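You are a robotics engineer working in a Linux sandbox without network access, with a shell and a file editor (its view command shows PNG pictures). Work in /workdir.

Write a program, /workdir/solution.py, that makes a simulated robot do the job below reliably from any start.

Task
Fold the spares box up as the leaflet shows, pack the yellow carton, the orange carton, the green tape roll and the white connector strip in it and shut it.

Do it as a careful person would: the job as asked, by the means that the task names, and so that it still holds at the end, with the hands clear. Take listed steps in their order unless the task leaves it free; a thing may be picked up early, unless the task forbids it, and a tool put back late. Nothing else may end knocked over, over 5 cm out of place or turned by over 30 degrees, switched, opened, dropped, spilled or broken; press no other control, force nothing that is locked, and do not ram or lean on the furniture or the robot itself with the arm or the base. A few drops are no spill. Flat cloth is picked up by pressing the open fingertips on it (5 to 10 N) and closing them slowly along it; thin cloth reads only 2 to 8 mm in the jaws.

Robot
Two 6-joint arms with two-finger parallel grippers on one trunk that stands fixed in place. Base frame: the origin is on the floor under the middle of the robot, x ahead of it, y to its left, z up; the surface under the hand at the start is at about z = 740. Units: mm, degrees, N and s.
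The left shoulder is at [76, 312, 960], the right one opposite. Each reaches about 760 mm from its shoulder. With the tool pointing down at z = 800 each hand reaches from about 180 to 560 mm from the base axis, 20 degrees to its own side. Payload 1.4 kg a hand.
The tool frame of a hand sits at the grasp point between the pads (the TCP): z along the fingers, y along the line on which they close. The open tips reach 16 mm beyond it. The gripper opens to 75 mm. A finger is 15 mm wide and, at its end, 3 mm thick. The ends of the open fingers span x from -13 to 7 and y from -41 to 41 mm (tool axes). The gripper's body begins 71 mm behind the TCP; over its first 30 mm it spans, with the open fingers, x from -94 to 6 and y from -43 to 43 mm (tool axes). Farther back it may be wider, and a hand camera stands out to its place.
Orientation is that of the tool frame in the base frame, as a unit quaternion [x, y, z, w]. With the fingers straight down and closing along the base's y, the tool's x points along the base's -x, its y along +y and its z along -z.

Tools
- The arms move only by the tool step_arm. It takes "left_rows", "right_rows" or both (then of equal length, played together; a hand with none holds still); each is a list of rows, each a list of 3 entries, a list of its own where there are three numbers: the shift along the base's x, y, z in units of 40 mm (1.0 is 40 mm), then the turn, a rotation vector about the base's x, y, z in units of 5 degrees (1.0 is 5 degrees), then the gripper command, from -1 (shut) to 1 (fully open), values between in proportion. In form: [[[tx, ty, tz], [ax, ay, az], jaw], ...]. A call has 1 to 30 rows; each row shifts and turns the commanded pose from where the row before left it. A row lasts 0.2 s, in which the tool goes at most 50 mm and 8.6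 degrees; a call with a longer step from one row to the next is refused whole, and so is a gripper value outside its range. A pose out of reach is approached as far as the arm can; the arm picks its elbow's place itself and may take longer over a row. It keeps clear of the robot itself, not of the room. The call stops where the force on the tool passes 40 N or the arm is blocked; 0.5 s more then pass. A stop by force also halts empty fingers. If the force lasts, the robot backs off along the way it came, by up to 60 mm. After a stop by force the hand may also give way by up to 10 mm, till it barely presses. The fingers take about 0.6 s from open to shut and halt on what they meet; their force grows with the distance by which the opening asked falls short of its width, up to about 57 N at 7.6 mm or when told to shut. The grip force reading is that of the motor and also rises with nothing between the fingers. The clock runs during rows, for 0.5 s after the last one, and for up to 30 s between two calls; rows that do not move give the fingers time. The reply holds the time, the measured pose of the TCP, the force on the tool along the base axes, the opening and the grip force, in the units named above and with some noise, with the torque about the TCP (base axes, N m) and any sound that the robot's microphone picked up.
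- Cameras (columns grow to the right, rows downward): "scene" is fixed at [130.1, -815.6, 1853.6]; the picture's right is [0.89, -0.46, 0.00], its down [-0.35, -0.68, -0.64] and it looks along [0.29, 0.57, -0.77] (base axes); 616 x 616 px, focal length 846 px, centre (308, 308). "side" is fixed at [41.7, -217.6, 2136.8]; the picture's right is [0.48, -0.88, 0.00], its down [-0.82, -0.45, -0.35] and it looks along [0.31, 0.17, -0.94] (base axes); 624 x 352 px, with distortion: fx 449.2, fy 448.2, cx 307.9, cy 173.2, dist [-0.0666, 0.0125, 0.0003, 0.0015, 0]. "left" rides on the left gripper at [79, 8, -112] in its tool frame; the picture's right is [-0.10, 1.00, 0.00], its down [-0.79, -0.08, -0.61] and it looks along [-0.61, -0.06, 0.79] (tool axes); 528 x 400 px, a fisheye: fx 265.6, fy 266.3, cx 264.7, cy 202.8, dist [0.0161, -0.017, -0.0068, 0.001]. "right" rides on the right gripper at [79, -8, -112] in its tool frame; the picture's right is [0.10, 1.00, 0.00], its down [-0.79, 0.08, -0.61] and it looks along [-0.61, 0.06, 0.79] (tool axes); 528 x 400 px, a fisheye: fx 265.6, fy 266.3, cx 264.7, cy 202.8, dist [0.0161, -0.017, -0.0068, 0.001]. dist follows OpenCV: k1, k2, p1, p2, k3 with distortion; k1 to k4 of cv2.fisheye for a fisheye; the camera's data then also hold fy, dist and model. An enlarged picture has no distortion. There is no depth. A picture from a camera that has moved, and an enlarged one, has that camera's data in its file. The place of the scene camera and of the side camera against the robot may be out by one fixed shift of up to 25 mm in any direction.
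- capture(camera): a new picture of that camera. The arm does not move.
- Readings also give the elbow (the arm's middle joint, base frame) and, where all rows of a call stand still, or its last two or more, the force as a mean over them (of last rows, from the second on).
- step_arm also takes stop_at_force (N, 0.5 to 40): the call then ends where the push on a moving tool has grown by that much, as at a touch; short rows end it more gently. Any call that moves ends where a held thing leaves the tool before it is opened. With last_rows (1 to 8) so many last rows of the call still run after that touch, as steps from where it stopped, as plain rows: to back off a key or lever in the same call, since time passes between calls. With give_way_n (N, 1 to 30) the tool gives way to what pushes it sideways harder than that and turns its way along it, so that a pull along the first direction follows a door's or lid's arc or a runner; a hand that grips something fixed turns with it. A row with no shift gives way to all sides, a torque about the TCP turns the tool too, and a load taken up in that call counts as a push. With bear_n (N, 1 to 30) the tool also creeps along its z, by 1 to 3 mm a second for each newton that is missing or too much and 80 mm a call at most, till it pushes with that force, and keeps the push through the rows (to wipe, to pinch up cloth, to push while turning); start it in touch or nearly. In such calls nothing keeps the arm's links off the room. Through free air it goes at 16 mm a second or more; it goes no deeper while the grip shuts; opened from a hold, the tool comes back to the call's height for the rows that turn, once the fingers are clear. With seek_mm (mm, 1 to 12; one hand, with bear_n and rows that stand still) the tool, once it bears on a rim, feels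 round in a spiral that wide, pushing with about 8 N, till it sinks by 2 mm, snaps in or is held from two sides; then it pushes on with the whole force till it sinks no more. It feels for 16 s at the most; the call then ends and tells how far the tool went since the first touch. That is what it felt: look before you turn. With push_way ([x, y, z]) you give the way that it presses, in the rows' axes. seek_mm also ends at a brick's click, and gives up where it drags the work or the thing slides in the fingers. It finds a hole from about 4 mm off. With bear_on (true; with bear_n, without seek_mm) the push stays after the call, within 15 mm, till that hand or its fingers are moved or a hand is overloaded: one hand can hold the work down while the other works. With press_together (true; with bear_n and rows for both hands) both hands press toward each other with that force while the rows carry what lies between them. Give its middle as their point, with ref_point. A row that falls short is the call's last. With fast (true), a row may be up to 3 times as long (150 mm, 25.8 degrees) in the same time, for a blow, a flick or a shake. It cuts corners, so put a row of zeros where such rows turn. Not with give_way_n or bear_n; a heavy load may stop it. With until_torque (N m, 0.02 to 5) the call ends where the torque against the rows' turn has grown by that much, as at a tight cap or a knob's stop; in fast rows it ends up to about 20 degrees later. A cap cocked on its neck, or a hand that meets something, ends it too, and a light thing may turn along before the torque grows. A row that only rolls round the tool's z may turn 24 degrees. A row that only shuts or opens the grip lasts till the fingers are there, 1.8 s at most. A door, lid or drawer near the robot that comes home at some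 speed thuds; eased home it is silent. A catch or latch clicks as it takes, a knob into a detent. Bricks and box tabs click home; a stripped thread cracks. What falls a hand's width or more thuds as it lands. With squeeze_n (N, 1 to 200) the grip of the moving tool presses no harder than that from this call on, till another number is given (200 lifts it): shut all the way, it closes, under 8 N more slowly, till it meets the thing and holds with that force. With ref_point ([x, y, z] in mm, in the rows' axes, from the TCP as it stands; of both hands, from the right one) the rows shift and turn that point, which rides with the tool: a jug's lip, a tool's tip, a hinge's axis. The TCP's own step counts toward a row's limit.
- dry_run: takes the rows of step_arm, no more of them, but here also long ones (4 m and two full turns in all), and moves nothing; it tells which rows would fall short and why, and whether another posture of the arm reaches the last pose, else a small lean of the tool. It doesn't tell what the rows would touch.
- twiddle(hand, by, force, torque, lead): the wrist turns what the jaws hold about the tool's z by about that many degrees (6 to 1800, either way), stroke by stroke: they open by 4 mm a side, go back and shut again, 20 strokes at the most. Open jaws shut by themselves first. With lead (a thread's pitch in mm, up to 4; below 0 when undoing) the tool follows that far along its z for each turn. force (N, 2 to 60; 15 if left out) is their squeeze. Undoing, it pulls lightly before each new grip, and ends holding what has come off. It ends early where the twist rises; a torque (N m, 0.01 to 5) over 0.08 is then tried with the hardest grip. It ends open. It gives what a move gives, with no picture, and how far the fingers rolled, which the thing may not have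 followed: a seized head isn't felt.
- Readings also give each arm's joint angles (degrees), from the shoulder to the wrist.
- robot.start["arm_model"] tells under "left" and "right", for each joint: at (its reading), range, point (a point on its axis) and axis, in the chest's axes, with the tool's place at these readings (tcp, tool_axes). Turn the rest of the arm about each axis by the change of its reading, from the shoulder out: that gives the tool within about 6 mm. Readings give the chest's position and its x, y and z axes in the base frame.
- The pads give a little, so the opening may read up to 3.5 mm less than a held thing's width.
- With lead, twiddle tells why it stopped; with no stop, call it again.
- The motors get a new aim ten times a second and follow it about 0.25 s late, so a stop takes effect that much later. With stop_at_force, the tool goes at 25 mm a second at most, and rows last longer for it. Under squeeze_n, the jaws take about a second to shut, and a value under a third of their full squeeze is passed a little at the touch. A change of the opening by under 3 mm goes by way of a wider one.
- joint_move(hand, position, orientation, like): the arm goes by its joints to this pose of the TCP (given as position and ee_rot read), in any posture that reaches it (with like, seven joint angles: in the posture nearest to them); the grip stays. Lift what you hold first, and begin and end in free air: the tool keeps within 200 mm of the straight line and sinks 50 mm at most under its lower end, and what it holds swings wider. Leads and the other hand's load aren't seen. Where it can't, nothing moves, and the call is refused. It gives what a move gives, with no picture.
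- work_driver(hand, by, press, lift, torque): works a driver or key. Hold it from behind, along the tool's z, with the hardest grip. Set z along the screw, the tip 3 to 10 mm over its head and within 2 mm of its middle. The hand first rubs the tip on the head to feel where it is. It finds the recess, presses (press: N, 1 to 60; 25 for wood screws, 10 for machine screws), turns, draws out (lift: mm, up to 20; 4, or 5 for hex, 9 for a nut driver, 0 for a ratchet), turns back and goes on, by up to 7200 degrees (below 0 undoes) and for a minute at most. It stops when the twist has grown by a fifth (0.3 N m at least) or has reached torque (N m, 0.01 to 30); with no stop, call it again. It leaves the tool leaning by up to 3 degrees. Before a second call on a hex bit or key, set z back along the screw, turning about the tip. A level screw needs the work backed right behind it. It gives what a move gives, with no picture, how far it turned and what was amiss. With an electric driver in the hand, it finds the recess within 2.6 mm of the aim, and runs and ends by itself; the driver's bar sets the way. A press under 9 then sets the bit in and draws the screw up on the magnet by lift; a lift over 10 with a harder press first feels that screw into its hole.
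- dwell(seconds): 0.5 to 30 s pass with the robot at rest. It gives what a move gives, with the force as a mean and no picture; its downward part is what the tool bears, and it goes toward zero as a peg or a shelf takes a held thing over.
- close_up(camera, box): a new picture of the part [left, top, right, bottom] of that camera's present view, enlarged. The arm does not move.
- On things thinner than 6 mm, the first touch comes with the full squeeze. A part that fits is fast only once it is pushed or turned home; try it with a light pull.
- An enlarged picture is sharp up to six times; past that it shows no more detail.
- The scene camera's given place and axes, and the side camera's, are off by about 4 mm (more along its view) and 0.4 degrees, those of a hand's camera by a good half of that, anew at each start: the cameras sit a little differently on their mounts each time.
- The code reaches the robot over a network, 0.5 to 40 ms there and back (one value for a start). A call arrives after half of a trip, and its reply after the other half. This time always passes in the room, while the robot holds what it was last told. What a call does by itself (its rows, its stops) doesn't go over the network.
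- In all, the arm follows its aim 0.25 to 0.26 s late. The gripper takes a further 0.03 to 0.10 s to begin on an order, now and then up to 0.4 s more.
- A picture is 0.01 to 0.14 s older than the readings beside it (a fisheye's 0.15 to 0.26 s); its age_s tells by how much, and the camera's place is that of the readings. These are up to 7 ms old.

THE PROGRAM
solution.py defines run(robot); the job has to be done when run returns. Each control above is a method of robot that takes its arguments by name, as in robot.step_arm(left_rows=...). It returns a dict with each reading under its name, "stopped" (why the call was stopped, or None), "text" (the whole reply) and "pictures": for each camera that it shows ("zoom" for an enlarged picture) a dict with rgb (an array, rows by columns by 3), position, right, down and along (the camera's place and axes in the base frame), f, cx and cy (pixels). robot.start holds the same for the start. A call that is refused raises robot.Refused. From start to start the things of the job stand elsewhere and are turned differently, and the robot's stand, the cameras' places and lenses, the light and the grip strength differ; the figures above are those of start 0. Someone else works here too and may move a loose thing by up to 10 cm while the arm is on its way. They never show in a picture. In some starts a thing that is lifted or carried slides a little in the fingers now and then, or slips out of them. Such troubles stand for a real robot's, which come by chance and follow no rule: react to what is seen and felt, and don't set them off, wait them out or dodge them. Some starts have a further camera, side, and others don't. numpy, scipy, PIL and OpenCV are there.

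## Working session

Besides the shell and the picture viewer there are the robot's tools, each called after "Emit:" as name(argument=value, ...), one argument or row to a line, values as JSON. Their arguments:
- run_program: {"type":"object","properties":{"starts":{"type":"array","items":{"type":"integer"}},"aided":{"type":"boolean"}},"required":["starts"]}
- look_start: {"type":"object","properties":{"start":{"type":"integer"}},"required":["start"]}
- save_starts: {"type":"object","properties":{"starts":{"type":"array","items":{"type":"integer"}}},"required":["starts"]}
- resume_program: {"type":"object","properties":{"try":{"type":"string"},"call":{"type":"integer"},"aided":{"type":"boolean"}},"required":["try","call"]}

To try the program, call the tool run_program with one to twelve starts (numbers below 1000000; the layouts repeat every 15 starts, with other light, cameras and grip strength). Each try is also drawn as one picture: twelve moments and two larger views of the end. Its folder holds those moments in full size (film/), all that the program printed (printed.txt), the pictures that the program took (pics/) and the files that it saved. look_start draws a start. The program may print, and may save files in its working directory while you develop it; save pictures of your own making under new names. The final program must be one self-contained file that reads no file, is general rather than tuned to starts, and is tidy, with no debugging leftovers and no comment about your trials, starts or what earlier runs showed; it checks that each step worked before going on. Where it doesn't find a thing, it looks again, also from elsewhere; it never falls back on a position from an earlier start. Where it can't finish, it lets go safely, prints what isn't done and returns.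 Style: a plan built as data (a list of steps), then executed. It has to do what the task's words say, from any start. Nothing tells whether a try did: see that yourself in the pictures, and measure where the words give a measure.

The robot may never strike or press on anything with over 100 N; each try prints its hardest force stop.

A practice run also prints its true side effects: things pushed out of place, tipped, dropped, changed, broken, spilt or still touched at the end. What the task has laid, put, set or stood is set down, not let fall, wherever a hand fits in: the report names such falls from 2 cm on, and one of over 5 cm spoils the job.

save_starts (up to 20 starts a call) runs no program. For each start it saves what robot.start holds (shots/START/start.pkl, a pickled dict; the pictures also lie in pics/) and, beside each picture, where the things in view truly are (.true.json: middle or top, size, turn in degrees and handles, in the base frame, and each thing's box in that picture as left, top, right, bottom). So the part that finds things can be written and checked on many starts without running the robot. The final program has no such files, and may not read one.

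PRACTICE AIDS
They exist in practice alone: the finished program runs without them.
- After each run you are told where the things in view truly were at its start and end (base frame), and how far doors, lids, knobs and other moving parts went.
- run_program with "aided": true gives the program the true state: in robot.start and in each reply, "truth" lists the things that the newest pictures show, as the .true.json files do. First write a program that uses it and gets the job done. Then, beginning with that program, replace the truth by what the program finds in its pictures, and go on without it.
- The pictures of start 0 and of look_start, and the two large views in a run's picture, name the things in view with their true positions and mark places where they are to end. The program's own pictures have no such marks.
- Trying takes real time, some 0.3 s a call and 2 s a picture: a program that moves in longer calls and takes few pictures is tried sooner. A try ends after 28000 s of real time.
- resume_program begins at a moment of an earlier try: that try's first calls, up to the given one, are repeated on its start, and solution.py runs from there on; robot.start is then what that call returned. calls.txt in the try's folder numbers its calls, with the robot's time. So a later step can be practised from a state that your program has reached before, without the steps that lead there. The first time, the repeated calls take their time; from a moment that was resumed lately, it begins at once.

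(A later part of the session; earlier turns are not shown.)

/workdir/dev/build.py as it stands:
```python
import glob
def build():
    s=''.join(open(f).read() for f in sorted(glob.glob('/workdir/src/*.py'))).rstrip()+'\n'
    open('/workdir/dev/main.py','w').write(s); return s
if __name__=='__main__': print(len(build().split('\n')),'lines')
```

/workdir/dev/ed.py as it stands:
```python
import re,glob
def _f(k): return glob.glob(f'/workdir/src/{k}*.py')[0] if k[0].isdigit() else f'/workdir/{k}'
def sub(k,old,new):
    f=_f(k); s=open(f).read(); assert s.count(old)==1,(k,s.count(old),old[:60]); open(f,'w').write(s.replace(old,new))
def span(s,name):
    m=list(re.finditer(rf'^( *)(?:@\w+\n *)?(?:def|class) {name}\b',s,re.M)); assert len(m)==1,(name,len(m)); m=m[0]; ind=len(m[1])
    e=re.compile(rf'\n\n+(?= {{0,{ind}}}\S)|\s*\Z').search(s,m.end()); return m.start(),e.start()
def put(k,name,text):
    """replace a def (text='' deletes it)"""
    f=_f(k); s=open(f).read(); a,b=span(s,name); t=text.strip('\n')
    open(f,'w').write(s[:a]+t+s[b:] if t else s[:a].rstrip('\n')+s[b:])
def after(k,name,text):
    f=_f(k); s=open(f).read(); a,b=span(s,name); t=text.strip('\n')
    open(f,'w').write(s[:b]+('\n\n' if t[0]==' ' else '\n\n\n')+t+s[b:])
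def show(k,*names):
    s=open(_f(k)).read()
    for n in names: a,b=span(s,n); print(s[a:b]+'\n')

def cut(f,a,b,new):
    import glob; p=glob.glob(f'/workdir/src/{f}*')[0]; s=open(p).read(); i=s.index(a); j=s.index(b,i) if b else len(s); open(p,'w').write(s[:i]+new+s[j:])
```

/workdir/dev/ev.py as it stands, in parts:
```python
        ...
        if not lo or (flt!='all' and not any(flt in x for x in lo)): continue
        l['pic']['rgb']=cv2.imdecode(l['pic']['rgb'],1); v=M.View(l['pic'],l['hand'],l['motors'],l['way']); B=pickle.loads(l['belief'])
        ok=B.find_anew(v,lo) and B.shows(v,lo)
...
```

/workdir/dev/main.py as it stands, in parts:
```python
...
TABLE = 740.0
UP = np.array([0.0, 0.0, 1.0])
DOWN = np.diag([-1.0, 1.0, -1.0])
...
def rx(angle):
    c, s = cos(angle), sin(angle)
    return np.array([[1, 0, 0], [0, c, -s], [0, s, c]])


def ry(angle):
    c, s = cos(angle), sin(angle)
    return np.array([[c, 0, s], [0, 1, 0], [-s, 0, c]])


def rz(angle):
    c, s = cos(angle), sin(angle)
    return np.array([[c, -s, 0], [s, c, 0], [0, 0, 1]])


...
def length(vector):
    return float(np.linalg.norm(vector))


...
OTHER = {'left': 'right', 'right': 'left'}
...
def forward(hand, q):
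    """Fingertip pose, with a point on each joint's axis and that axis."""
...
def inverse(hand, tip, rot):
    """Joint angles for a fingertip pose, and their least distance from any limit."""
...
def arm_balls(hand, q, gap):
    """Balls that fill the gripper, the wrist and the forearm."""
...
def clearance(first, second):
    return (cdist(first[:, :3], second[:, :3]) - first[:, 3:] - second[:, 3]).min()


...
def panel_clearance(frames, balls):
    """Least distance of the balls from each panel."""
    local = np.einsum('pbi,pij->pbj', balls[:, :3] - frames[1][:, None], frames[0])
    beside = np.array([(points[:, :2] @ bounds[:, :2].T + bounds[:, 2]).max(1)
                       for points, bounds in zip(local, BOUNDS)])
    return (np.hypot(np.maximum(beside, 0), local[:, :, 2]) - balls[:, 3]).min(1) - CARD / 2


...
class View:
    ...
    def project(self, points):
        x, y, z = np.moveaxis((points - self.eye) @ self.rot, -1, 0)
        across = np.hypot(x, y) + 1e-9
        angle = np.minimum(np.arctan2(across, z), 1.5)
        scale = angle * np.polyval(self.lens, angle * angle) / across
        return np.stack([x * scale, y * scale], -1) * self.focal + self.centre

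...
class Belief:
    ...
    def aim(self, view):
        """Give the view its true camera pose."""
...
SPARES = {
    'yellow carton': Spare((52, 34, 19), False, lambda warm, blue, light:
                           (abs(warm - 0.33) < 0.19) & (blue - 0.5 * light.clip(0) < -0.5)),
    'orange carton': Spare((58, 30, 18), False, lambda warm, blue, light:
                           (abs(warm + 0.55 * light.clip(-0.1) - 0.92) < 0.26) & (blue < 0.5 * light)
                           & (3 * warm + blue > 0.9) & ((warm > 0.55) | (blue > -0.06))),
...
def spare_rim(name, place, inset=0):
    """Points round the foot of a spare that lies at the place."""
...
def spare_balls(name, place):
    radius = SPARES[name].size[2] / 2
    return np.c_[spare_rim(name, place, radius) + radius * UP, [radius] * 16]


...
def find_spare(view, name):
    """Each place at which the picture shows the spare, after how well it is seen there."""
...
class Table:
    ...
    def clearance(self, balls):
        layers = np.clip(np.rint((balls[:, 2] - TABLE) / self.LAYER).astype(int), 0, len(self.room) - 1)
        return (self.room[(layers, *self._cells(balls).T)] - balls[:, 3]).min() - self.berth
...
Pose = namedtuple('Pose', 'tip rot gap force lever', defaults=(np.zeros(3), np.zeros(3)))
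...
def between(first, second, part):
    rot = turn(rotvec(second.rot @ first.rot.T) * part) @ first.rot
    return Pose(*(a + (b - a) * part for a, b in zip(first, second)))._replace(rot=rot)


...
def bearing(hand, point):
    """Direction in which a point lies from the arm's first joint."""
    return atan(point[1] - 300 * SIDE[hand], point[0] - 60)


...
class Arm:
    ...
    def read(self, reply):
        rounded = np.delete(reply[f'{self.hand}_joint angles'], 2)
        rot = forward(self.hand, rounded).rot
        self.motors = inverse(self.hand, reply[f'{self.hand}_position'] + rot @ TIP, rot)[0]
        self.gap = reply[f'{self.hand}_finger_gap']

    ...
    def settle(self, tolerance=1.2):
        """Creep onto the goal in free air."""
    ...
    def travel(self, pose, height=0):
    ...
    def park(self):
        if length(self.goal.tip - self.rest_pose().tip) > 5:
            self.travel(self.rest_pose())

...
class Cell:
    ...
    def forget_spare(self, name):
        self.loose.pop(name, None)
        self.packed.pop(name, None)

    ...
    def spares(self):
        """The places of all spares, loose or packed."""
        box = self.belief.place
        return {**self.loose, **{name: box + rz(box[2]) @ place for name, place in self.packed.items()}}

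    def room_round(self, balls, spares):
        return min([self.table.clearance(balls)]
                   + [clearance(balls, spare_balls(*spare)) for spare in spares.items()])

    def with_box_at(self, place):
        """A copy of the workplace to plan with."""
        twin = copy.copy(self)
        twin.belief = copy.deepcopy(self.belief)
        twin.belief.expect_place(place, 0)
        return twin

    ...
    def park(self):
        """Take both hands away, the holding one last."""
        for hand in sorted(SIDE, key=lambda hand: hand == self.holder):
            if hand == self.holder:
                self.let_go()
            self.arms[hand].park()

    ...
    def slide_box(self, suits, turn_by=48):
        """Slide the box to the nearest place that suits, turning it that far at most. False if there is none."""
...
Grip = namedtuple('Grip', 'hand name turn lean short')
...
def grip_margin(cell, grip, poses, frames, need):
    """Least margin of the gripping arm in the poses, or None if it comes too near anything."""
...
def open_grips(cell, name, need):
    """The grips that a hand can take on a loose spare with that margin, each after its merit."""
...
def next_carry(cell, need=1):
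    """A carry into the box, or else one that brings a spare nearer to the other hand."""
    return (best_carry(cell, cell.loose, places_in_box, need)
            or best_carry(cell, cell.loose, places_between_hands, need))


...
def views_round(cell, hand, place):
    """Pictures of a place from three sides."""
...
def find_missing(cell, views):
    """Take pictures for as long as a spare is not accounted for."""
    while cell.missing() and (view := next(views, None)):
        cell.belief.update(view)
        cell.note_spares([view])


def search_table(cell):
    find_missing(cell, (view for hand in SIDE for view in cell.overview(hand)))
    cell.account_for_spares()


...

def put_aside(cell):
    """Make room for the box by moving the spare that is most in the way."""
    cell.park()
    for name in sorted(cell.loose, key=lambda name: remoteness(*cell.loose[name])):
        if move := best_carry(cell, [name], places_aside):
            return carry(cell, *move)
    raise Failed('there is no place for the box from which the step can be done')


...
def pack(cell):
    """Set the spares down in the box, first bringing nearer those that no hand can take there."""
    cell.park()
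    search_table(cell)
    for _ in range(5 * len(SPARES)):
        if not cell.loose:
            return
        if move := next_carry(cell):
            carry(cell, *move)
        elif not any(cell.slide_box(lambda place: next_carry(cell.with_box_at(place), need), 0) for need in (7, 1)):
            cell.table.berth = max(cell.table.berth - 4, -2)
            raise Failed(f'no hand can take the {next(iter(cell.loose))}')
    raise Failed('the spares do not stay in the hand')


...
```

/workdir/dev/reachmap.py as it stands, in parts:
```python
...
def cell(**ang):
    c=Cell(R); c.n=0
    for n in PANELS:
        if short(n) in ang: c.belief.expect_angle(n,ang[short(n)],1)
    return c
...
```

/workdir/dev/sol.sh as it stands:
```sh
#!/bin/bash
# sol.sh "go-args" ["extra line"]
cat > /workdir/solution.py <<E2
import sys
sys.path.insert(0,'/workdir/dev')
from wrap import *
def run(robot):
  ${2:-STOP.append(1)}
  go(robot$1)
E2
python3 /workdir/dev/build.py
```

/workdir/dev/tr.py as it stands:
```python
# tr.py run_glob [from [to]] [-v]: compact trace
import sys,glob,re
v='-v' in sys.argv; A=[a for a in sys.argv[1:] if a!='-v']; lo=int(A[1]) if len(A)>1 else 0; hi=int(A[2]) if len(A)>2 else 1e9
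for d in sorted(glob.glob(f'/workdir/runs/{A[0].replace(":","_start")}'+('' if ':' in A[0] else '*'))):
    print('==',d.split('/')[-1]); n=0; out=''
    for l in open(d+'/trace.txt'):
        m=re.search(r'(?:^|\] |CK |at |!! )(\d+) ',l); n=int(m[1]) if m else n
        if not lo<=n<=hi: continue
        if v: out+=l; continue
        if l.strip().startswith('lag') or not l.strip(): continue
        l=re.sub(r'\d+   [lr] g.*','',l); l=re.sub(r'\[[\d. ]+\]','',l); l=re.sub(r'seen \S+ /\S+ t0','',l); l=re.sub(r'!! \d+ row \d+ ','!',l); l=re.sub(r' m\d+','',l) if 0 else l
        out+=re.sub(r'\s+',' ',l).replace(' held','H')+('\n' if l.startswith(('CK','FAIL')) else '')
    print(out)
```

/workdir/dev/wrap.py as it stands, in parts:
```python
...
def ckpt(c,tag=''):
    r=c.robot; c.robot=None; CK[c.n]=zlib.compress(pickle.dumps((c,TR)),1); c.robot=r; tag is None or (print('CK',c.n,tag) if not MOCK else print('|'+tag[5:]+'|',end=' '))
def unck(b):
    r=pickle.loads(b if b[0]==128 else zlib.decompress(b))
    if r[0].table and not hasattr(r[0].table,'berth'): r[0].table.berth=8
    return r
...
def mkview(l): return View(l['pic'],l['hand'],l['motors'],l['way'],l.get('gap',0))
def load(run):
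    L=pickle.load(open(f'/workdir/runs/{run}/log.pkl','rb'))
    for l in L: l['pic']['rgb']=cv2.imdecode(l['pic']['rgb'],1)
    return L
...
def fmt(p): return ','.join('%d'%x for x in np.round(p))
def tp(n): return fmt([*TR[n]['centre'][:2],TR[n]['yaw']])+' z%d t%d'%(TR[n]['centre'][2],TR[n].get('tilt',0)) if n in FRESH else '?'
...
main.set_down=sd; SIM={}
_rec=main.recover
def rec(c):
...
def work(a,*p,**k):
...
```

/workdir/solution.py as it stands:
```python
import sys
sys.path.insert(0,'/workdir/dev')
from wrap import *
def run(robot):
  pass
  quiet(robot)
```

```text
truly, at the start (base frame, mm): spares box middle [521.0, -153.0, 741.0], turned 33.0 degrees; yellow carton middle [566.0, 127.0, 749.0], turned -19.0 degrees; spares box inside top [520.0, -151.0, 743.0], turned 33.0 degrees; orange carton middle [399.0, 267.0, 749.0], turned -93.0 degrees; green tape roll middle [502.0, 213.0, 749.0], turned 167.0 degrees; white connector strip middle [630.0, 299.0, 748.0], turned -80.0 degrees; spares box left back ear middle [370.0, -125.0, 741.0], turned to 0.0 degrees (shut 90.0, open 0.0); spares box left lid wing middle [322.0, -33.0, 741.0], turned to 0.0 degrees (shut 90.0, open 0.0); spares box left side middle [428.0, -213.0, 741.0], turned to 0.0 degrees (shut 90.0, open 0.0); spares box back wall middle [463.0, -64.0, 741.0], turned to -0.0 degrees (shut 90.0, open 0.0); spares box lid middle [408.0, 20.0, 741.0], turned to -0.0 degrees (shut 90.0, open 0.0); rusty burr middle [405.0, 525.0, 755.0], turned -90.0 degrees; spares box lid flap middle [355.0, 100.0, 741.0], turned to 0.0 degrees (shut 90.0, open 0.0); new burr middle [450.0, 455.0, 755.0], turned -90.0 degrees; brass thumb nut middle [405.0, 615.0, 747.0], turned -90.0 degrees; spares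 box right lid wing middle [490.0, 78.0, 741.0], turned to 0.0 degrees (shut 90.0, open 0.0)
truly, at the end (base frame, mm): spares box middle [439.0, -51.0, 741.0], turned 3.0 degrees; yellow carton middle [416.0, -87.0, 752.0], turned -176.0 degrees; spares box inside top [438.0, -50.0, 743.0], turned 3.0 degrees; orange carton middle [409.0, -14.0, 752.0], turned -87.0 degrees; green tape roll middle [477.0, -12.0, 752.0], turned 21.0 degrees; white connector strip middle [468.0, -64.0, 751.0], turned 133.0 degrees; new burr middle [450.0, 455.0, 755.0], turned -90.0 degrees; rusty burr middle [405.0, 525.0, 755.0], turned -90.0 degrees; spares box left front ear middle [385.0, -132.0, 766.0], turned to 89.6 degrees (shut 90.0, open 0.0); spares box wall top middle [442.0, -130.0, 790.0], turned to 88.9 degrees (shut 90.0, open 0.0); spares box front wall middle [443.0, -133.0, 766.0], turned to 89.4 degrees (shut 90.0, open 0.0); spares box inner wall middle [442.0, -126.0, 766.0], turned to 90.3 degrees (shut 90.0, open 0.0); spares box lid flap middle [442.0, -121.0, 763.0], turned to 84.8 degrees (shut 90.0, open 0.0); spares box left side middle [352.0, -56.0, 766.0], turned to 89.7 degrees (shut 90.0, open 0.0); spares box left lid wing middle [359.0, -50.0, 768.0], turned to 97.5 degrees (shut 90.0, open 0.0); spares box right front ear middle [500.0, -127.0, 766.0], turned to 89.6 degrees (shut 90.0, open 0.0)
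truly, parts that move: spares box left back ear turns from 90 (shut) to 0 (open) degrees: 0 at the start, -9.8 to 153.3 on the way, 89.4 at the end; spares box left lid wing turns from 90 (shut) to 0 (open) degrees: 0 at the start, 0 to 167.8 on the way, 97.5 at the end; spares box left side turns from 90 (shut) to 0 (open) degrees: 0 at the start, 0 to 140.8 on the way, 89.7 at the end; spares box back wall turns from 90 (shut) to 0 (open) degrees: -0 at the start, -4.4 to 90.6 on the way, 87.6 at the end; spares box lid turns from 90 (shut) to 0 (open) degrees: -0 at the start, -0.1 to 95 on the way, 94.9 at the end; spares box lid flap turns from 90 (shut) to 0 (open) degrees: 0 at the start, 0 to 128.8 on the way, 84.8 at the end; spares box right lid wing turns from 90 (shut) to 0 (open) degrees: 0 at the start, 0 to 154.6 on the way, 91.5 at the end; spares box left front ear turns from 90 (shut) to 0 (open) degrees: -0 at the start, -9.5 to 139 on the way, 89.6 at the end
['CK 735 step 12']

start 232: the program ran to its end; ended at 1965 s after 849 calls; force stops 2, the hardest at 40 N; side effects: none; picture: runs/128_start232/film.png
truly, at the start (base frame, mm): spares box middle [487.0, -249.0, 741.0], turned -20.0 degrees; yellow carton middle [536.0, 178.0, 749.0], turned 167.0 degrees; spares box inside top [488.0, -248.0, 743.0], turned -20.0 degrees; orange carton middle [496.0, 292.0, 749.0], turned -88.0 degrees; green tape roll middle [340.0, 126.0, 749.0], turned 28.0 degrees; white connector strip middle [610.0, 120.0, 748.0], turned 164.0 degrees; ring burr middle [405.0, 590.0, 752.0], turned -90.0 degrees; brass thumb nut middle [405.0, 515.0, 747.0], turned -90.0 degrees; rusty burr middle [405.0, 425.0, 755.0], turned -90.0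 degrees; coffee grinder middle [545.0, 515.0, 808.0], turned -90.0 degrees; new burr middle [450.0, 355.0, 755.0], turned -90.0 degrees; spares box left back ear middle [420.0, -112.0, 741.0], turned to 0.0 degrees (shut 90.0, open 0.0); hopper lid middle [520.0, 675.0, 754.0], turned -90.0 degrees; spares box left side middle [384.0, -211.0, 741.0], turned to 0.0 degrees (shut 90.0, open 0.0); spares box left lid wing middle [466.0, -18.0, 741.0], turned to 0.0 degrees (shut 90.0, open 0.0); spares box left front ear middle [346.0, -312.0, 741.0], turned to -0.0 degrees (shut 90.0, open 0.0)
truly, at the end (base frame, mm): spares box middle [442.0, -101.0, 741.0], turned 2.0 degrees; yellow carton middle [396.0, -53.0, 752.0], turned -87.0 degrees; spares box inside top [442.0, -100.0, 743.0], turned 2.0 degrees; orange carton middle [468.0, -48.0, 752.0], turned 3.0 degrees; green tape roll middle [407.0, -129.0, 752.0], turned -146.0 degrees; white connector strip middle [495.0, -121.0, 751.0], turned 92.0 degrees; rusty burr middle [405.0, 425.0, 755.0], turned -90.0 degrees; new burr middle [450.0, 355.0, 755.0], turned -90.0 degrees; spares box left front ear middle [388.0, -182.0, 766.0], turned to 89.6 degrees (shut 90.0, open 0.0); spares box wall top middle [445.0, -180.0, 789.0], turned to 93.9 degrees (shut 90.0, open 0.0); spares box front wall middle [445.0, -183.0, 766.0], turned to 89.4 degrees (shut 90.0, open 0.0); spares box inner wall middle [445.0, -176.0, 765.0], turned to 85.3 degrees (shut 90.0, open 0.0); brass thumb nut middle [405.0, 515.0, 747.0], turned -90.0 degrees; spares box lid flap middle [445.0, -171.0, 763.0], turned to 84.7 degrees (shut 90.0, open 0.0); spares box left side middle [355.0, -105.0, 766.0], turned to 89.7 degrees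 (shut 90.0, open 0.0); spares box left lid wing middle [360.0, -100.0, 768.0], turned to 91.4 degrees (shut 90.0, open 0.0)
truly, parts that move: spares box left back ear turns from 90 (shut) to 0 (open) degrees: 0 at the start, -11.5 to 152.4 on the way, 89.4 at the end; spares box left side turns from 90 (shut) to 0 (open) degrees: 0 at the start, 0 to 141.6 on the way, 89.7 at the end; spares box left lid wing turns from 90 (shut) to 0 (open) degrees: 0 at the start, 0 to 155.9 on the way, 91.4 at the end; spares box left front ear turns from 90 (shut) to 0 (open) degrees: -0 at the start, -11.2 to 141.4 on the way, 89.6 at the end; spares box inner wall turns from 90 (shut) to 0 (open) degrees: 0 at the start, -0.4 to 106.3 on the way, 85.3 at the end; spares box wall top turns from 90 (shut) to 0 (open) degrees: -0 at the start, -4.1 to 96.6 on the way, 93.9 at the end; spares box front wall turns from 90 (shut) to 0 (open) degrees: -0 at the start, -0.6 to 90.5 on the way, 89.4 at the end; spares box right front ear turns from 90 (shut) to 0 (open) degrees: -0 at the start, -10.8 to 138.9 on the way, 89.6 at the end
['CK 849 step 12']
FAILED at 79 the right hand met too much force

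start 233: the program ran to its end; ended at 1921 s after 825 calls; force stops 1, the hardest at 40 N; side effects: none; picture: runs/128_start233/film.png
truly, at the start (base frame, mm): spares box middle [449.0, -314.0, 741.0], turned -15.0 degrees; yellow carton middle [283.0, 121.0, 749.0], turned -126.0 degrees; spares box inside top [449.0, -312.0, 743.0], turned -15.0 degrees; orange carton middle [642.0, 174.0, 749.0], turned -139.0 degrees; green tape roll middle [619.0, 99.0, 749.0], turned -11.0 degrees; white connector strip middle [515.0, 103.0, 748.0], turned 79.0 degrees; spares box left back ear middle [369.0, -184.0, 741.0], turned to 0.0 degrees (shut 90.0, open 0.0); spares box left side middle [341.0, -286.0, 741.0], turned to 0.0 degrees (shut 90.0, open 0.0); brass thumb nut middle [305.0, 465.0, 747.0], turned -90.0 degrees; rusty burr middle [305.0, 375.0, 755.0], turned -90.0 degrees; spares box left lid wing middle [405.0, -86.0, 741.0], turned to 0.0 degrees (shut 90.0, open 0.0); spares box back wall middle [475.0, -211.0, 741.0], turned to -0.0 degrees (shut 90.0, open 0.0); ring burr middle [305.0, 540.0, 752.0], turned -90.0 degrees; coffee grinder middle [445.0, 465.0, 808.0], turned -90.0 degrees; spares box lid middle [501.0, -114.0, 741.0], turned to 0.0 degrees (shut 90.0, open 0.0); new burr middle [350.0, 305.0, 755.0], turned -90.0 degrees
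truly, at the end (base frame, mm): spares box middle [347.0, -199.0, 741.0], turned -16.0 degrees; yellow carton middle [305.0, -223.0, 752.0], turned 165.0 degrees; spares box inside top [347.0, -197.0, 743.0], turned -16.0 degrees; orange carton middle [384.0, -230.0, 752.0], turned 73.0 degrees; green tape roll middle [390.0, -168.0, 752.0], turned 45.0 degrees; white connector strip middle [309.0, -152.0, 751.0], turned 74.0 degrees; spares box wall top middle [325.0, -274.0, 789.0], turned to 91.9 degrees (shut 90.0, open 0.0); rusty burr middle [305.0, 375.0, 755.0], turned -90.0 degrees; spares box front wall middle [325.0, -277.0, 766.0], turned to 89.4 degrees (shut 90.0, open 0.0); spares box inner wall middle [326.0, -271.0, 766.0], turned to 87.3 degrees (shut 90.0, open 0.0); new burr middle [350.0, 305.0, 755.0], turned -90.0 degrees; spares box left front ear middle [270.0, -259.0, 766.0], turned to 89.6 degrees (shut 90.0, open 0.0); spares box lid flap middle [328.0, -266.0, 764.0], turned to 84.8 degrees (shut 90.0, open 0.0); spares box right front ear middle [380.0, -290.0, 765.0], turned to 89.6 degrees (shut 90.0, open 0.0); spares box lid middle [349.0, -192.0, 786.0], turned to 94.8 degrees (shut 90.0, open 0.0); brass thumb nut middle [305.0, 465.0, 747.0], turned -90.0 degrees
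truly, parts that move: spares box left back ear turns from 90 (shut) to 0 (open) degrees: 0 at the start, -7.9 to 153.6 on the way, 89.4 at the end; spares box left side turns from 90 (shut) to 0 (open) degrees: 0 at the start, 0 to 139.9 on the way, 89.6 at the end; spares box left lid wing turns from 90 (shut) to 0 (open) degrees: 0 at the start, 0 to 153.3 on the way, 90.2 at the end; spares box back wall turns from 90 (shut) to 0 (open) degrees: -0 at the start, -1.6 to 90.9 on the way, 87.5 at the end; spares box lid turns from 90 (shut) to 0 (open) degrees: 0 at the start, -1.2 to 94.8 on the way, 94.8 at the end; spares box left front ear turns from 90 (shut) to 0 (open) degrees: -0 at the start, -7.6 to 139.8 on the way, 89.6 at the end; spares box front wall turns from 90 (shut) to 0 (open) degrees: -0 at the start, -0.2 to 90.9 on the way, 89.4 at the end; spares box wall top turns from 90 (shut) to 0 (open) degrees: -0 at the start, -3.1 to 93.9 on the way, 91.9 at the end
['CK 825 step 12']
FAILED at 587 [527. 106. 759.] is out of the right hand's reach

start 234: the program ran to its end; ended at 1646 s after 697 calls; force stops 0; side effects: none; picture: runs/128_start234/film.png
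truly, at the start (base frame, mm): spares box middle [418.0, -276.0, 741.0], turned -22.0 degrees; yellow carton middle [521.0, 165.0, 749.0], turned -141.0 degrees; spares box inside top [418.0, -274.0, 743.0], turned -22.0 degrees; orange carton middle [353.0, 222.0, 749.0], turned -65.0 degrees; green tape roll middle [304.0, -20.0, 749.0], turned 19.0 degrees; white connector strip middle [407.0, 74.0, 748.0], turned -154.0 degrees; spares box left back ear middle [354.0, -137.0, 741.0], turned to 0.0 degrees (shut 90.0, open 0.0); spares box left side middle [315.0, -235.0, 741.0], turned to 0.0 degrees (shut 90.0, open 0.0); spares box left lid wing middle [402.0, -44.0, 741.0], turned to 0.0 degrees (shut 90.0, open 0.0); spares box back wall middle [457.0, -177.0, 741.0], turned to -0.0 degrees (shut 90.0, open 0.0); spares box left front ear middle [276.0, -335.0, 741.0], turned to -0.0 degrees (shut 90.0, open 0.0); new burr middle [350.0, 305.0, 755.0], turned -90.0 degrees; spares box lid flap middle [529.0, 5.0, 741.0], turned to 0.0 degrees (shut 90.0, open 0.0); spares box lid middle [494.0, -84.0, 741.0], turned to 0.0 degrees (shut 90.0, open 0.0); spares box front wall middle [379.0, -374.0, 741.0], turned to -0.0 degrees (shut 90.0, open 0.0); scrap tray middle [490.0, 300.0, 751.0], turned -90.0 degrees
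truly, at the end (base frame, mm): spares box middle [358.0, -187.0, 741.0], turned -13.0 degrees; yellow carton middle [389.0, -156.0, 752.0], turned -11.0 degrees; spares box inside top [359.0, -185.0, 743.0], turned -13.0 degrees; orange carton middle [323.0, -216.0, 752.0], turned 169.0 degrees; green tape roll middle [386.0, -219.0, 752.0], turned -36.0 degrees; white connector strip middle [316.0, -149.0, 751.0], turned -102.0 degrees; spares box wall top middle [341.0, -263.0, 789.0], turned to 94.1 degrees (shut 90.0, open 0.0); spares box front wall middle [340.0, -267.0, 766.0], turned to 89.4 degrees (shut 90.0, open 0.0); rusty burr middle [305.0, 375.0, 755.0], turned -90.0 degrees; spares box left front ear middle [285.0, -251.0, 766.0], turned to 89.6 degrees (shut 90.0, open 0.0); spares box inner wall middle [342.0, -260.0, 765.0], turned to 85.0 degrees (shut 90.0, open 0.0); new burr middle [350.0, 305.0, 755.0], turned -90.0 degrees; spares box lid flap middle [343.0, -255.0, 763.0], turned to 84.7 degrees (shut 90.0, open 0.0); spares box right front ear middle [397.0, -276.0, 766.0], turned to 89.6 degrees (shut 90.0, open 0.0); spares box lid middle [360.0, -180.0, 786.0], turned to 94.9 degrees (shut 90.0, open 0.0); brass thumb nut middle [305.0, 465.0, 747.0], turned -90.0 degrees
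truly, parts that move: spares box left back ear turns from 90 (shut) to 0 (open) degrees: 0 at the start, -0.2 to 152.7 on the way, 89.4 at the end; spares box left side turns from 90 (shut) to 0 (open) degrees: 0 at the start, 0 to 133.1 on the way, 90 at the end; spares box left lid wing turns from 90 (shut) to 0 (open) degrees: 0 at the start, 0 to 150 on the way, 88.5 at the end; spares box back wall turns from 90 (shut) to 0 (open) degrees: -0 at the start, -2.8 to 90.8 on the way, 87.5 at the end; spares box left front ear turns from 90 (shut) to 0 (open) degrees: -0 at the start, -0.2 to 139.7 on the way, 89.6 at the end; spares box lid flap turns from 90 (shut) to 0 (open) degrees: 0 at the start, 0 to 113.9 on the way, 84.7 at the end; spares box lid turns from 90 (shut) to 0 (open) degrees: 0 at the start, -0.1 to 94.9 on the way, 94.9 at the end; spares box front wall turns from 90 (shut) to 0 (open) degrees: -0 at the start, -0.2 to 90.5 on the way, 89.4 at the end
['CK 697 step 12']

start 235: the program ran to its end; ended at 1815 s after 737 calls; force stops 0; side effects: none; picture: runs/128_start235/film.png
truly, at the start (base frame, mm): spares box middle [406.0, -265.0, 741.0], turned -2.0 degrees; yellow carton middle [363.0, 164.0, 749.0], turned -159.0 degrees; spares box inside top [406.0, -264.0, 743.0], turned -2.0 degrees; orange carton middle [494.0, 104.0, 749.0], turned -81.0 degrees; green tape roll middle [266.0, -46.0, 749.0], turned -94.0 degrees; white connector strip middle [290.0, 187.0, 748.0], turned -113.0 degrees; brass thumb nut middle [305.0, 465.0, 747.0], turned -90.0 degrees; rusty burr middle [305.0, 375.0, 755.0], turned -90.0 degrees; ring burr middle [305.0, 540.0, 752.0], turned -90.0 degrees; spares box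 left back ear middle [299.0, -156.0, 741.0], turned to 0.0 degrees (shut 90.0, open 0.0); coffee grinder middle [445.0, 465.0, 808.0], turned -90.0 degrees; spares box left lid wing middle [313.0, -52.0, 741.0], turned to 0.0 degrees (shut 90.0, open 0.0); spares box back wall middle [409.0, -160.0, 741.0], turned to -0.0 degrees (shut 90.0, open 0.0); new burr middle [350.0, 305.0, 755.0], turned -90.0 degrees; spares box lid middle [413.0, -59.0, 741.0], turned to 0.0 degrees (shut 90.0, open 0.0); spares box left side middle [295.0, -261.0, 741.0], turned to 0.0 degrees (shut 90.0, open 0.0)
truly, at the end (base frame, mm): spares box middle [389.0, -157.0, 741.0], turned 4.0 degrees; yellow carton middle [434.0, -188.0, 752.0], turned -86.0 degrees; spares box inside top [389.0, -155.0, 743.0], turned 4.0 degrees; orange carton middle [412.0, -128.0, 752.0], turned -145.0 degrees; green tape roll middle [353.0, -118.0, 752.0], turned 114.0 degrees; white connector strip middle [371.0, -196.0, 751.0], turned -176.0 degrees; rusty burr middle [305.0, 375.0, 755.0], turned -90.0 degrees; new burr middle [350.0, 305.0, 755.0], turned -90.0 degrees; spares box wall top middle [394.0, -235.0, 789.0], turned to 93.4 degrees (shut 90.0, open 0.0); spares box left front ear middle [337.0, -239.0, 766.0], turned to 89.6 degrees (shut 90.0, open 0.0); spares box front wall middle [394.0, -239.0, 766.0], turned to 89.4 degrees (shut 90.0, open 0.0); spares box inner wall middle [394.0, -232.0, 765.0], turned to 85.8 degrees (shut 90.0, open 0.0); brass thumb nut middle [305.0, 465.0, 747.0], turned -90.0 degrees; spares box lid flap middle [393.0, -227.0, 763.0], turned to 84.7 degrees (shut 90.0, open 0.0); coffee grinder middle [445.0, 465.0, 808.0], turned -90.0 degrees;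 spares box left side middle [302.0, -163.0, 766.0], turned to 89.9 degrees (shut 90.0, open 0.0)
truly, parts that move: spares box left back ear turns from 90 (shut) to 0 (open) degrees: 0 at the start, -24.1 to 152.9 on the way, 89.4 at the end; spares box left lid wing turns from 90 (shut) to 0 (open) degrees: 0 at the start, 0 to 157.1 on the way, 92.7 at the end; spares box back wall turns from 90 (shut) to 0 (open) degrees: -0 at the start, -4.2 to 91 on the way, 87.5 at the end; spares box lid turns from 90 (shut) to 0 (open) degrees: 0 at the start, -0.6 to 95 on the way, 94.9 at the end; spares box left side turns from 90 (shut) to 0 (open) degrees: 0 at the start, 0 to 146.4 on the way, 89.9 at the end; spares box left front ear turns from 90 (shut) to 0 (open) degrees: -0 at the start, -23.7 to 139.9 on the way, 89.6 at the end; spares box front wall turns from 90 (shut) to 0 (open) degrees: -0 at the start, -0.2 to 90.6 on the way, 89.4 at the end; spares box wall top turns from 90 (shut) to 0 (open) degrees: -0 at the start, -2.6 to 96.8 on the way, 93.4 at the end
['CK 737 step 12']

start 239: the program ran to its end; ended at 1812 s after 702 calls; force stops 1, the hardest at 40 N; side effects: none; picture: runs/128_start239/film.png
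truly, at the start (base frame, mm): spares box middle [443.0, -263.0, 741.0], turned -14.0 degrees; yellow carton middle [357.0, 113.0, 749.0], turned 131.0 degrees; spares box inside top [443.0, -261.0, 743.0], turned -14.0 degrees; orange carton middle [723.0, 91.0, 749.0], turned -16.0 degrees; green tape roll middle [465.0, 114.0, 749.0], turned 155.0 degrees; white connector strip middle [542.0, 188.0, 748.0], turned -163.0 degrees; spares box left side middle [335.0, -236.0, 741.0], turned to 0.0 degrees (shut 90.0, open 0.0); spares box left back ear middle [361.0, -134.0, 741.0], turned to 0.0 degrees (shut 90.0, open 0.0); spares box back wall middle [468.0, -160.0, 741.0], turned to -0.0 degrees (shut 90.0, open 0.0); spares box left front ear middle [309.0, -341.0, 741.0], turned to -0.0 degrees (shut 90.0, open 0.0); rusty burr middle [355.0, 425.0, 755.0], turned -90.0 degrees; spares box left lid wing middle [396.0, -36.0, 741.0], turned to 0.0 degrees (shut 90.0, open 0.0); brass thumb nut middle [355.0, 515.0, 747.0], turned -90.0 degrees; spares box front wall middle [417.0, -366.0, 741.0], turned to -0.0 degrees (shut 90.0, open 0.0); spares box lid middle [492.0, -63.0, 741.0], turned to 0.0 degrees (shut 90.0, open 0.0); spares box wall top middle [410.0, -392.0, 741.0], turned to -0.0 degrees (shut 90.0, open 0.0)
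truly, at the end (base frame, mm): spares box middle [434.0, -260.0, 741.0], turned 9.0 degrees; yellow carton middle [407.0, -295.0, 752.0], turned -172.0 degrees; spares box inside top [434.0, -258.0, 743.0], turned 9.0 degrees; orange carton middle [805.0, 60.0, 749.0], turned -17.0 degrees; green tape roll middle [477.0, -282.0, 752.0], turned 51.0 degrees; white connector strip middle [383.0, -241.0, 751.0], turned -82.0 degrees; spares box left side middle [349.0, -273.0, 766.0], turned to 89.6 degrees (shut 90.0, open 0.0); spares box left front ear middle [390.0, -346.0, 766.0], turned to 89.6 degrees (shut 90.0, open 0.0); spares box wall top middle [446.0, -337.0, 789.0], turned to 93.3 degrees (shut 90.0, open 0.0); rusty burr middle [355.0, 425.0, 755.0], turned -90.0 degrees; new burr middle [400.0, 355.0, 755.0], turned -90.0 degrees; spares box inner wall middle [446.0, -333.0, 765.0], turned to 85.9 degrees (shut 90.0, open 0.0); spares box front wall middle [447.0, -340.0, 766.0], turned to 89.4 degrees (shut 90.0, open 0.0); spares box left back ear middle [364.0, -192.0, 766.0], turned to 91.0 degrees (shut 90.0, open 0.0); spares box right front ear middle [503.0, -328.0, 766.0], turned to 89.6 degrees (shut 90.0, open 0.0); brass thumb nut middle [355.0, 515.0, 747.0], turned -90.0 degrees
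truly, parts that move: spares box left side turns from 90 (shut) to 0 (open) degrees: 0 at the start, -0.2 to 140.2 on the way, 89.6 at the end; spares box left back ear turns from 90 (shut) to 0 (open) degrees: 0 at the start, -8.7 to 154.2 on the way, 91 at the end; spares box back wall turns from 90 (shut) to 0 (open) degrees: -0 at the start, -0.5 to 5.6 on the way, 0 at the end; spares box left front ear turns from 90 (shut) to 0 (open) degrees: -0 at the start, -8.4 to 139.3 on the way, 89.6 at the end; spares box left lid wing turns from 90 (shut) to 0 (open) degrees: 0 at the start, 0 to 155.6 on the way, 92.8 at the end; spares box front wall turns from 90 (shut) to 0 (open) degrees: -0 at the start, -0.2 to 91.4 on the way, 89.4 at the end; spares box lid turns from 90 (shut) to 0 (open) degrees: 0 at the start, -0.3 to 0.7 on the way, -0 at the end; spares box wall top turns from 90 (shut) to 0 (open) degrees: -0 at the start, -3.5 to 96.5 on the way, 93.3 at the end
['CK 572 step 8']
FAILED at 513 the right lid wing does not stay folded
FAILED at 670 no hand can take the orange carton
FAILED at 677 no hand can take the orange carton
FAILED at 684 no hand can take the orange carton
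FAILED at 691 no hand can take the orange carton
FAILED at 698 no hand can take the orange carton
UNDONE 9 no hand can take the orange carton
```

```bash
cd /workdir/dev; export OMP_NUM_THREADS=1 OPENBLAS_NUM_THREADS=1; cat /tmp/ev_*.txt; python3 tr.py 128:239 640 672 -v | cut -c1-250; cat > t.py <<'EOF'
from wrap import *
import os; os.chdir('/tmp')
W='orange carton'; ims=[]
for r,a,b in (('128_start239',654,671),('125_start224',714,727),('119_start89',600,620),('118_start74',700,725)):
  for l in load(r):
    if a<l['n']<b and l['hand']=='left':
        l['gap']=75; v=mkview(l); B=pickle.loads(l['belief']); B.aim(v); f=sorted(find_spare(v,W),key=lambda x:-x[0])[:1]
        print(r,l['n'],f,l['truth'].get(W,{}).get('centre'),l['motors']); 
        im=l['pic']['rgb'][...,::-1].copy()
        for q,p in f:
            rim=spare_rim(W,p)
            for z in (0,18): cv2.polylines(im,[np.rint(v.project(rim+z*UP)).astype('i4')],True,(255,255,0))
        ims.append(cv2.resize(im[40:240,130:400],None,fx=1.5,fy=1.5))
cv2.imwrite('/workdir/dev/a.png',np.hstack(ims[:4]))
print(sorted(pickle.load(open('/workdir/runs/128_start239/ck.pkl','rb')))[-4:])
EOF
python3 t.py
```

```text
/tmp/main_b.py 359 ok 352 463s {('side', 1): (79, 0.6, 3), ('back ear', 1): (24, 1.5, 0), ('front ear', 1): (24, 1.3, 0), ('inner wall', 1): (48, 1.9, 11), ('front wall', 2): (23, 1.3, 4), ('inner wall', 2): (27, 10.8, 16), ('lid wing', 1): (80, 1.1, 1), ('lid flap', 1): (24, 0.8, 0), ('back wall', 2): (16, 3.2, 3), ('lid', 2): (16, 1.0, 1)}
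/tmp/main_old.py 359 ok 353 274s {('side', 1): (79, 0.6, 3), ('back ear', 1): (24, 1.4, 0), ('front ear', 1): (24, 1.4, 0), ('inner wall', 1): (49, 1.9, 14), ('front wall', 2): (23, 1.8, 8), ('inner wall', 2): (27, 11.4, 21), ('lid wing', 1): (80, 1.0, 1), ('lid flap', 1): (24, 0.7, 0), ('back wall', 2): (16, 3.4, 4), ('lid', 2): (16, 1.2, 1)}
== 128_start239
[r pick white t0 l24 s0] 644 True gap 19.1 0,0,0 / 336,95,-120 z806 t2 -> box -48,38,90 652 384,-230,98 / 383,-241,-82 z751 t0 
[l pick orang t0 l46 s16] 668 False gap 49.9 0,0,0 / 805,60,-17 z749 t0    NOFIT 670 [0. 0.]

FAILED at 670 no hand can take the orange carton

128_start239 661 [(np.float64(10.725122122687928), array([713.2,  92.2, 162.7]))] [743.0, 83.0, 749.0] [18.  65.1 49.9 19.7 92.5  2.6]
128_start239 670 [(np.float64(10.976086139115468), array([795.8,  55.7, 164. ]))] [805.0, 60.0, 749.0] [ 9.4 70.7 43.2 14.3 87.  74.7]
125_start224 716 [(np.float64(12.889258264494115), array([720.7,  93.2, 162.9]))] [723.0, 91.0, 749.0] [17.9 64.9 49.8 20.  89.5  1.9]
125_start224 726 [(np.float64(9.817772207789078), array([808.1,  91.9, 165.2]))] [816.0, 95.0, 749.0] [ 9.6 72.  43.1 13.9 86.9 75.7]
119_start89 612 [(np.float64(11.768041148776982), array([723.3,  91.8, 162.8]))] [723.0, 91.0, 749.0] [17.7 60.8 59.3 14.7 89.2  0.7]
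118_start74 717 [(np.float64(12.5713958695062), array([721.2,  91.9, 163.3]))] [723.0, 91.0, 749.0] [18.8 63.3 54.6 16.7 93.   2.4]
[513, 538, 559, 572]
```

```bash
cd /workdir/dev; export OMP_NUM_THREADS=1 OPENBLAS_NUM_THREADS=1; sed -i "s/l\['motors'\],l\['way'\]); B=/l['motors'],l['way'],l.get('gap',0)); B=/" ev.py; cat > mv.py <<'EOF'
from wrap import *
import glob
for d in sorted(sum((glob.glob(f'/workdir/runs/{a}_*') for a in sys.argv[1:]),[])):
    L=pickle.load(open(d+'/log.pkl','rb')); out=[]
    for n in SPARES:
        H=[]
        for l in L:
            t=l['truth'].get(n)
            if t and t['centre'][2]<750.5 and (not H or length(np.array(t['centre'][:2])-H[-1][1])>12): H.append((l['n'],np.array(t['centre'][:2]),t['yaw']))
        out+=[n[0]+':%d@%d,%d,%d>%d,%d,%d'%(b[0],*a[1],a[2],*b[1],b[2]) for a,b in zip(H,H[1:]) if length(a[1]-b[1])<105]
    print(d.split('/')[-1][9:],*out,end='; ')
EOF
python3 mv.py 128; echo; python3 tr.py 128:233 575 640 | cut -c1-500; cat > t.py <<'EOF'
from wrap import *
import os; os.chdir('/tmp')
c,tr=unck(pickle.load(open('/workdir/runs/128_start239/ck.pkl','rb'))[572])
P=np.array([796,56.]); b=bearing('left',P)
for lean,roll,yaw in itertools.product((45,52,58,64,68),(90,-90),(0,13)):
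    best=None
    for r in range(680,780,2):
        tip=np.array([60,300,758])+r*rz(b)[:,0]; rot=rz(b)@ry(-lean)@rx(yaw*np.sign(roll))@rz(roll)@DOWN
        q,m=inverse('left',tip,rot)
        if m>1:
            bl=arm_balls('left',q,0); body=bl[bl[:,3]>6]; ch=forward('left',q); d=tip-ch.points[1]
            best=r,q,round(c.table.clearance(bl)),round((body[:,2]-body[:,3]).min()-TABLE),round(length(np.cross(ch.points[2]-ch.points[1],d))/length(d))
    print(lean,roll,yaw,*best)
EOF
python3 t.py
```

```text
225 o:652@318,139,-120>370,161,-120 o:654@370,161,-120>399,174,-120; 226; 227; 228; 229; 230 y:641@394,245,-91>433,284,-90 y:650@433,284,-90>452,282,-88; 231 y:411@566,127,-19>585,133,-24 g:411@502,213,167>523,226,165; 232; 233 w:624@270,3,60>291,-71,61; 234; 235 w:548@290,187,-113>302,88,-110; 239 o:661@723,91,-16>743,83,-16 o:670@743,83,-16>805,60,-17; 
== 128_start233
FAILED at 587 is out of the right hand's reach 
593 lf=60/? [l pick white t0 l0 s0] 603 True gap 19.5 0,0,0 / 522,134,79 z805 t1 -> table 280,0,60 610 280,0,60 / 270,3,60 z748 t0 [r pick white t0 l0 s0] 622 False gap 39.9 0,0,0 / 291,-71,61 z748 t0 [r pick white t0 l12 s0] 635 True gap 19.5 0,0,0 / 292,-69,62 z811 t2 -> box -48,38,90 641 371,-298,87 / 357,-303,86 z751 t0 
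45 90 0 712 [14.  86.  26.8 22.4 87.  86.9] 37 51 94
45 90 13 718 [ 18.2  86.   25.9  23.1 102.9  89.9] 21 50 91
45 -90 0 712 [ 22.7  86.   26.8  22.4  93.  -86.9] 4 51 94
45 -90 13 718 [ 18.5  86.   25.9  23.1  77.1 -89.9] 18 50 91
52 90 0 732 [14.1 89.3 25.3 13.5 86.6 87.4] 26 40 78
52 90 13 738 [ 18.2  88.8  25.5  13.6 102.9  89.9] 11 39 77
52 -90 0 732 [ 22.6  89.3  25.3  13.5  93.4 -87.4] -7 40 78
52 -90 13 738 [ 18.5  88.8  25.5  13.6  77.1 -89.9] 8 39 77
58 90 0 744 [14.1 90.8 27.4  4.  86.4 87.7] 25 30 70
58 90 13 752 [ 18.2  92.   24.1   5.8 102.8  89.9] 1 29 61
58 -90 0 744 [ 22.6  90.8  27.4   4.   93.6 -87.7] -14 30 70
58 -90 13 752 [ 18.5  92.   24.1   5.8  77.2 -89.9] 4 29 61
64 90 0 754 [14.1 94.  26.2 -4.1 86.2 88.1] 19 19 56
64 90 13 760 [ 18.2  93.   27.7  -4.7 102.8  89.9] 1 19 56
64 -90 0 754 [ 22.6  94.   26.2  -4.1  93.8 -88.1] -14 19 56
64 -90 13 760 [ 18.5  93.   27.7  -4.7  77.2 -89.9] 1 19 56
68 90 0 758 [ 14.1  95.7  26.4 -10.1  86.   88.4] 19 12 48
68 90 13 766 [ 18.2  96.6  24.1  -8.7 102.8  89.9] -4 12 39
68 -90 0 758 [ 22.6  95.7  26.4 -10.1  94.  -88.4] -14 12 48
68 -90 13 766 [ 18.5  96.6  24.1  -8.7  77.2 -89.9] -3 12 39
```

```bash
cd /workdir/dev; export OMP_NUM_THREADS=1 OPENBLAS_NUM_THREADS=1; cp -r ../src /tmp/src_bak11; python3 - <<'EOF'
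from ed import *
sub('75','''def put_aside(cell):''','''def drags(cell, hand, name):
    """Poses in which shut fingertips rest on a spare before and after drawing it toward their arm."""
    place, frames = cell.loose[name], cell.belief.frames()
    others = {other: spot for other, spot in cell.loose.items() if other != name}
    axes, rim = rz(bearing(hand, place)), spare_rim(name, place, 3) + SPARES[name].size[2] * UP
    for distance, aside in itertools.product((120, 80, 40), (0, 15, -15, 35, -35)):
        step = -distance * (axes @ rz(aside))[:, 0]
        swept = np.vstack([spare_balls(name, place + step * part) for part in (0.3, 0.65, 1)])
        if min(cell.room_round(swept, others), panel_clearance(frames, swept).min() - 15) > 0:
            for tip, lean, roll, yaw in itertools.product(np.linspace(rim.mean(0), rim[(rim @ axes[:, 0]).argmin()], 9),
                                                          (20, 45, 52, 58, 63, 67), (90, -90), (0, 0.07, 0.14)):
                first = Pose(tip, axes @ ry(-lean) @ rx(yaw * roll) @ rz(roll) @ DOWN, 0)
                yield first, first._replace(tip=tip + step)


def draw_nearer(cell, name):
    """Slide a spare that no hand can grip with a fingertip. False if that does not move it."""
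    place, frames = cell.loose[name], cell.belief.frames()
    grip = Grip('left' if place[1] > 0 else 'right', name, 0, 0, 0)
    ends = next((ends for ends in drags(cell, grip.hand, name) if grip_margin(cell, grip, ends, frames, 1)), None)
    if not ends or any(open_grips(cell, name, 1)):
        return False

    def at(part, above, press=0):
        pose = between(*ends, part)
        return pose._replace(tip=pose.tip + above * UP, force=-press * UP)

    arm = cell.arms[grip.hand]
    cell.arms[OTHER[grip.hand]].park()
    arm.travel(at(0.5, 60))
    arm.work(at(0, 40), at(0, 14), speed=50)
    arm.settle()
    cell.forget_spare(name)
    arm.work(at(0, -2), at(0, -2, 3), at(1, -2, 3), at(1, 0), at(1, 60), speed=35)
    find_missing(cell, views_round(cell, grip.hand, ends[1].tip))
    search_table(cell)
    return length((cell.spares()[name] - place)[:2]) > 20


def put_aside(cell):''')
sub('80','''        elif not any(cell.slide_box(lambda place: next_carry(cell.with_box_at(place), need), 0) for need in (7, 1)):
''','''        elif not (any(draw_nearer(cell, name) for name in list(cell.loose)) or
                  any(cell.slide_box(lambda place: next_carry(cell.with_box_at(place), need), 0) for need in (7, 1))):
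''')
s=open('wrap.py').read()
s=s.replace("_rec=main.recover","""_carry=main.carry
def carry_(c,*a):
    _carry(c,*a); MOCK or ckpt(c,None)
main.carry=carry_
_dn=main.draw_nearer
def dn(c,n):
    k=c.n; r=_dn(c,n)
    if c.n>k: print('[drag %s]'%n[:5],c.n,r,fmt(c.loose.get(n,[0]*3)),'/',tp(n)); MOCK or ckpt(c,None)
    return r
main.draw_nearer=dn
_rec=main.recover""")
open('wrap.py','w').write(s)
EOF
./sol.sh ",'128_start239',572,last=9" "pass"
```

```text
2233 lines
```

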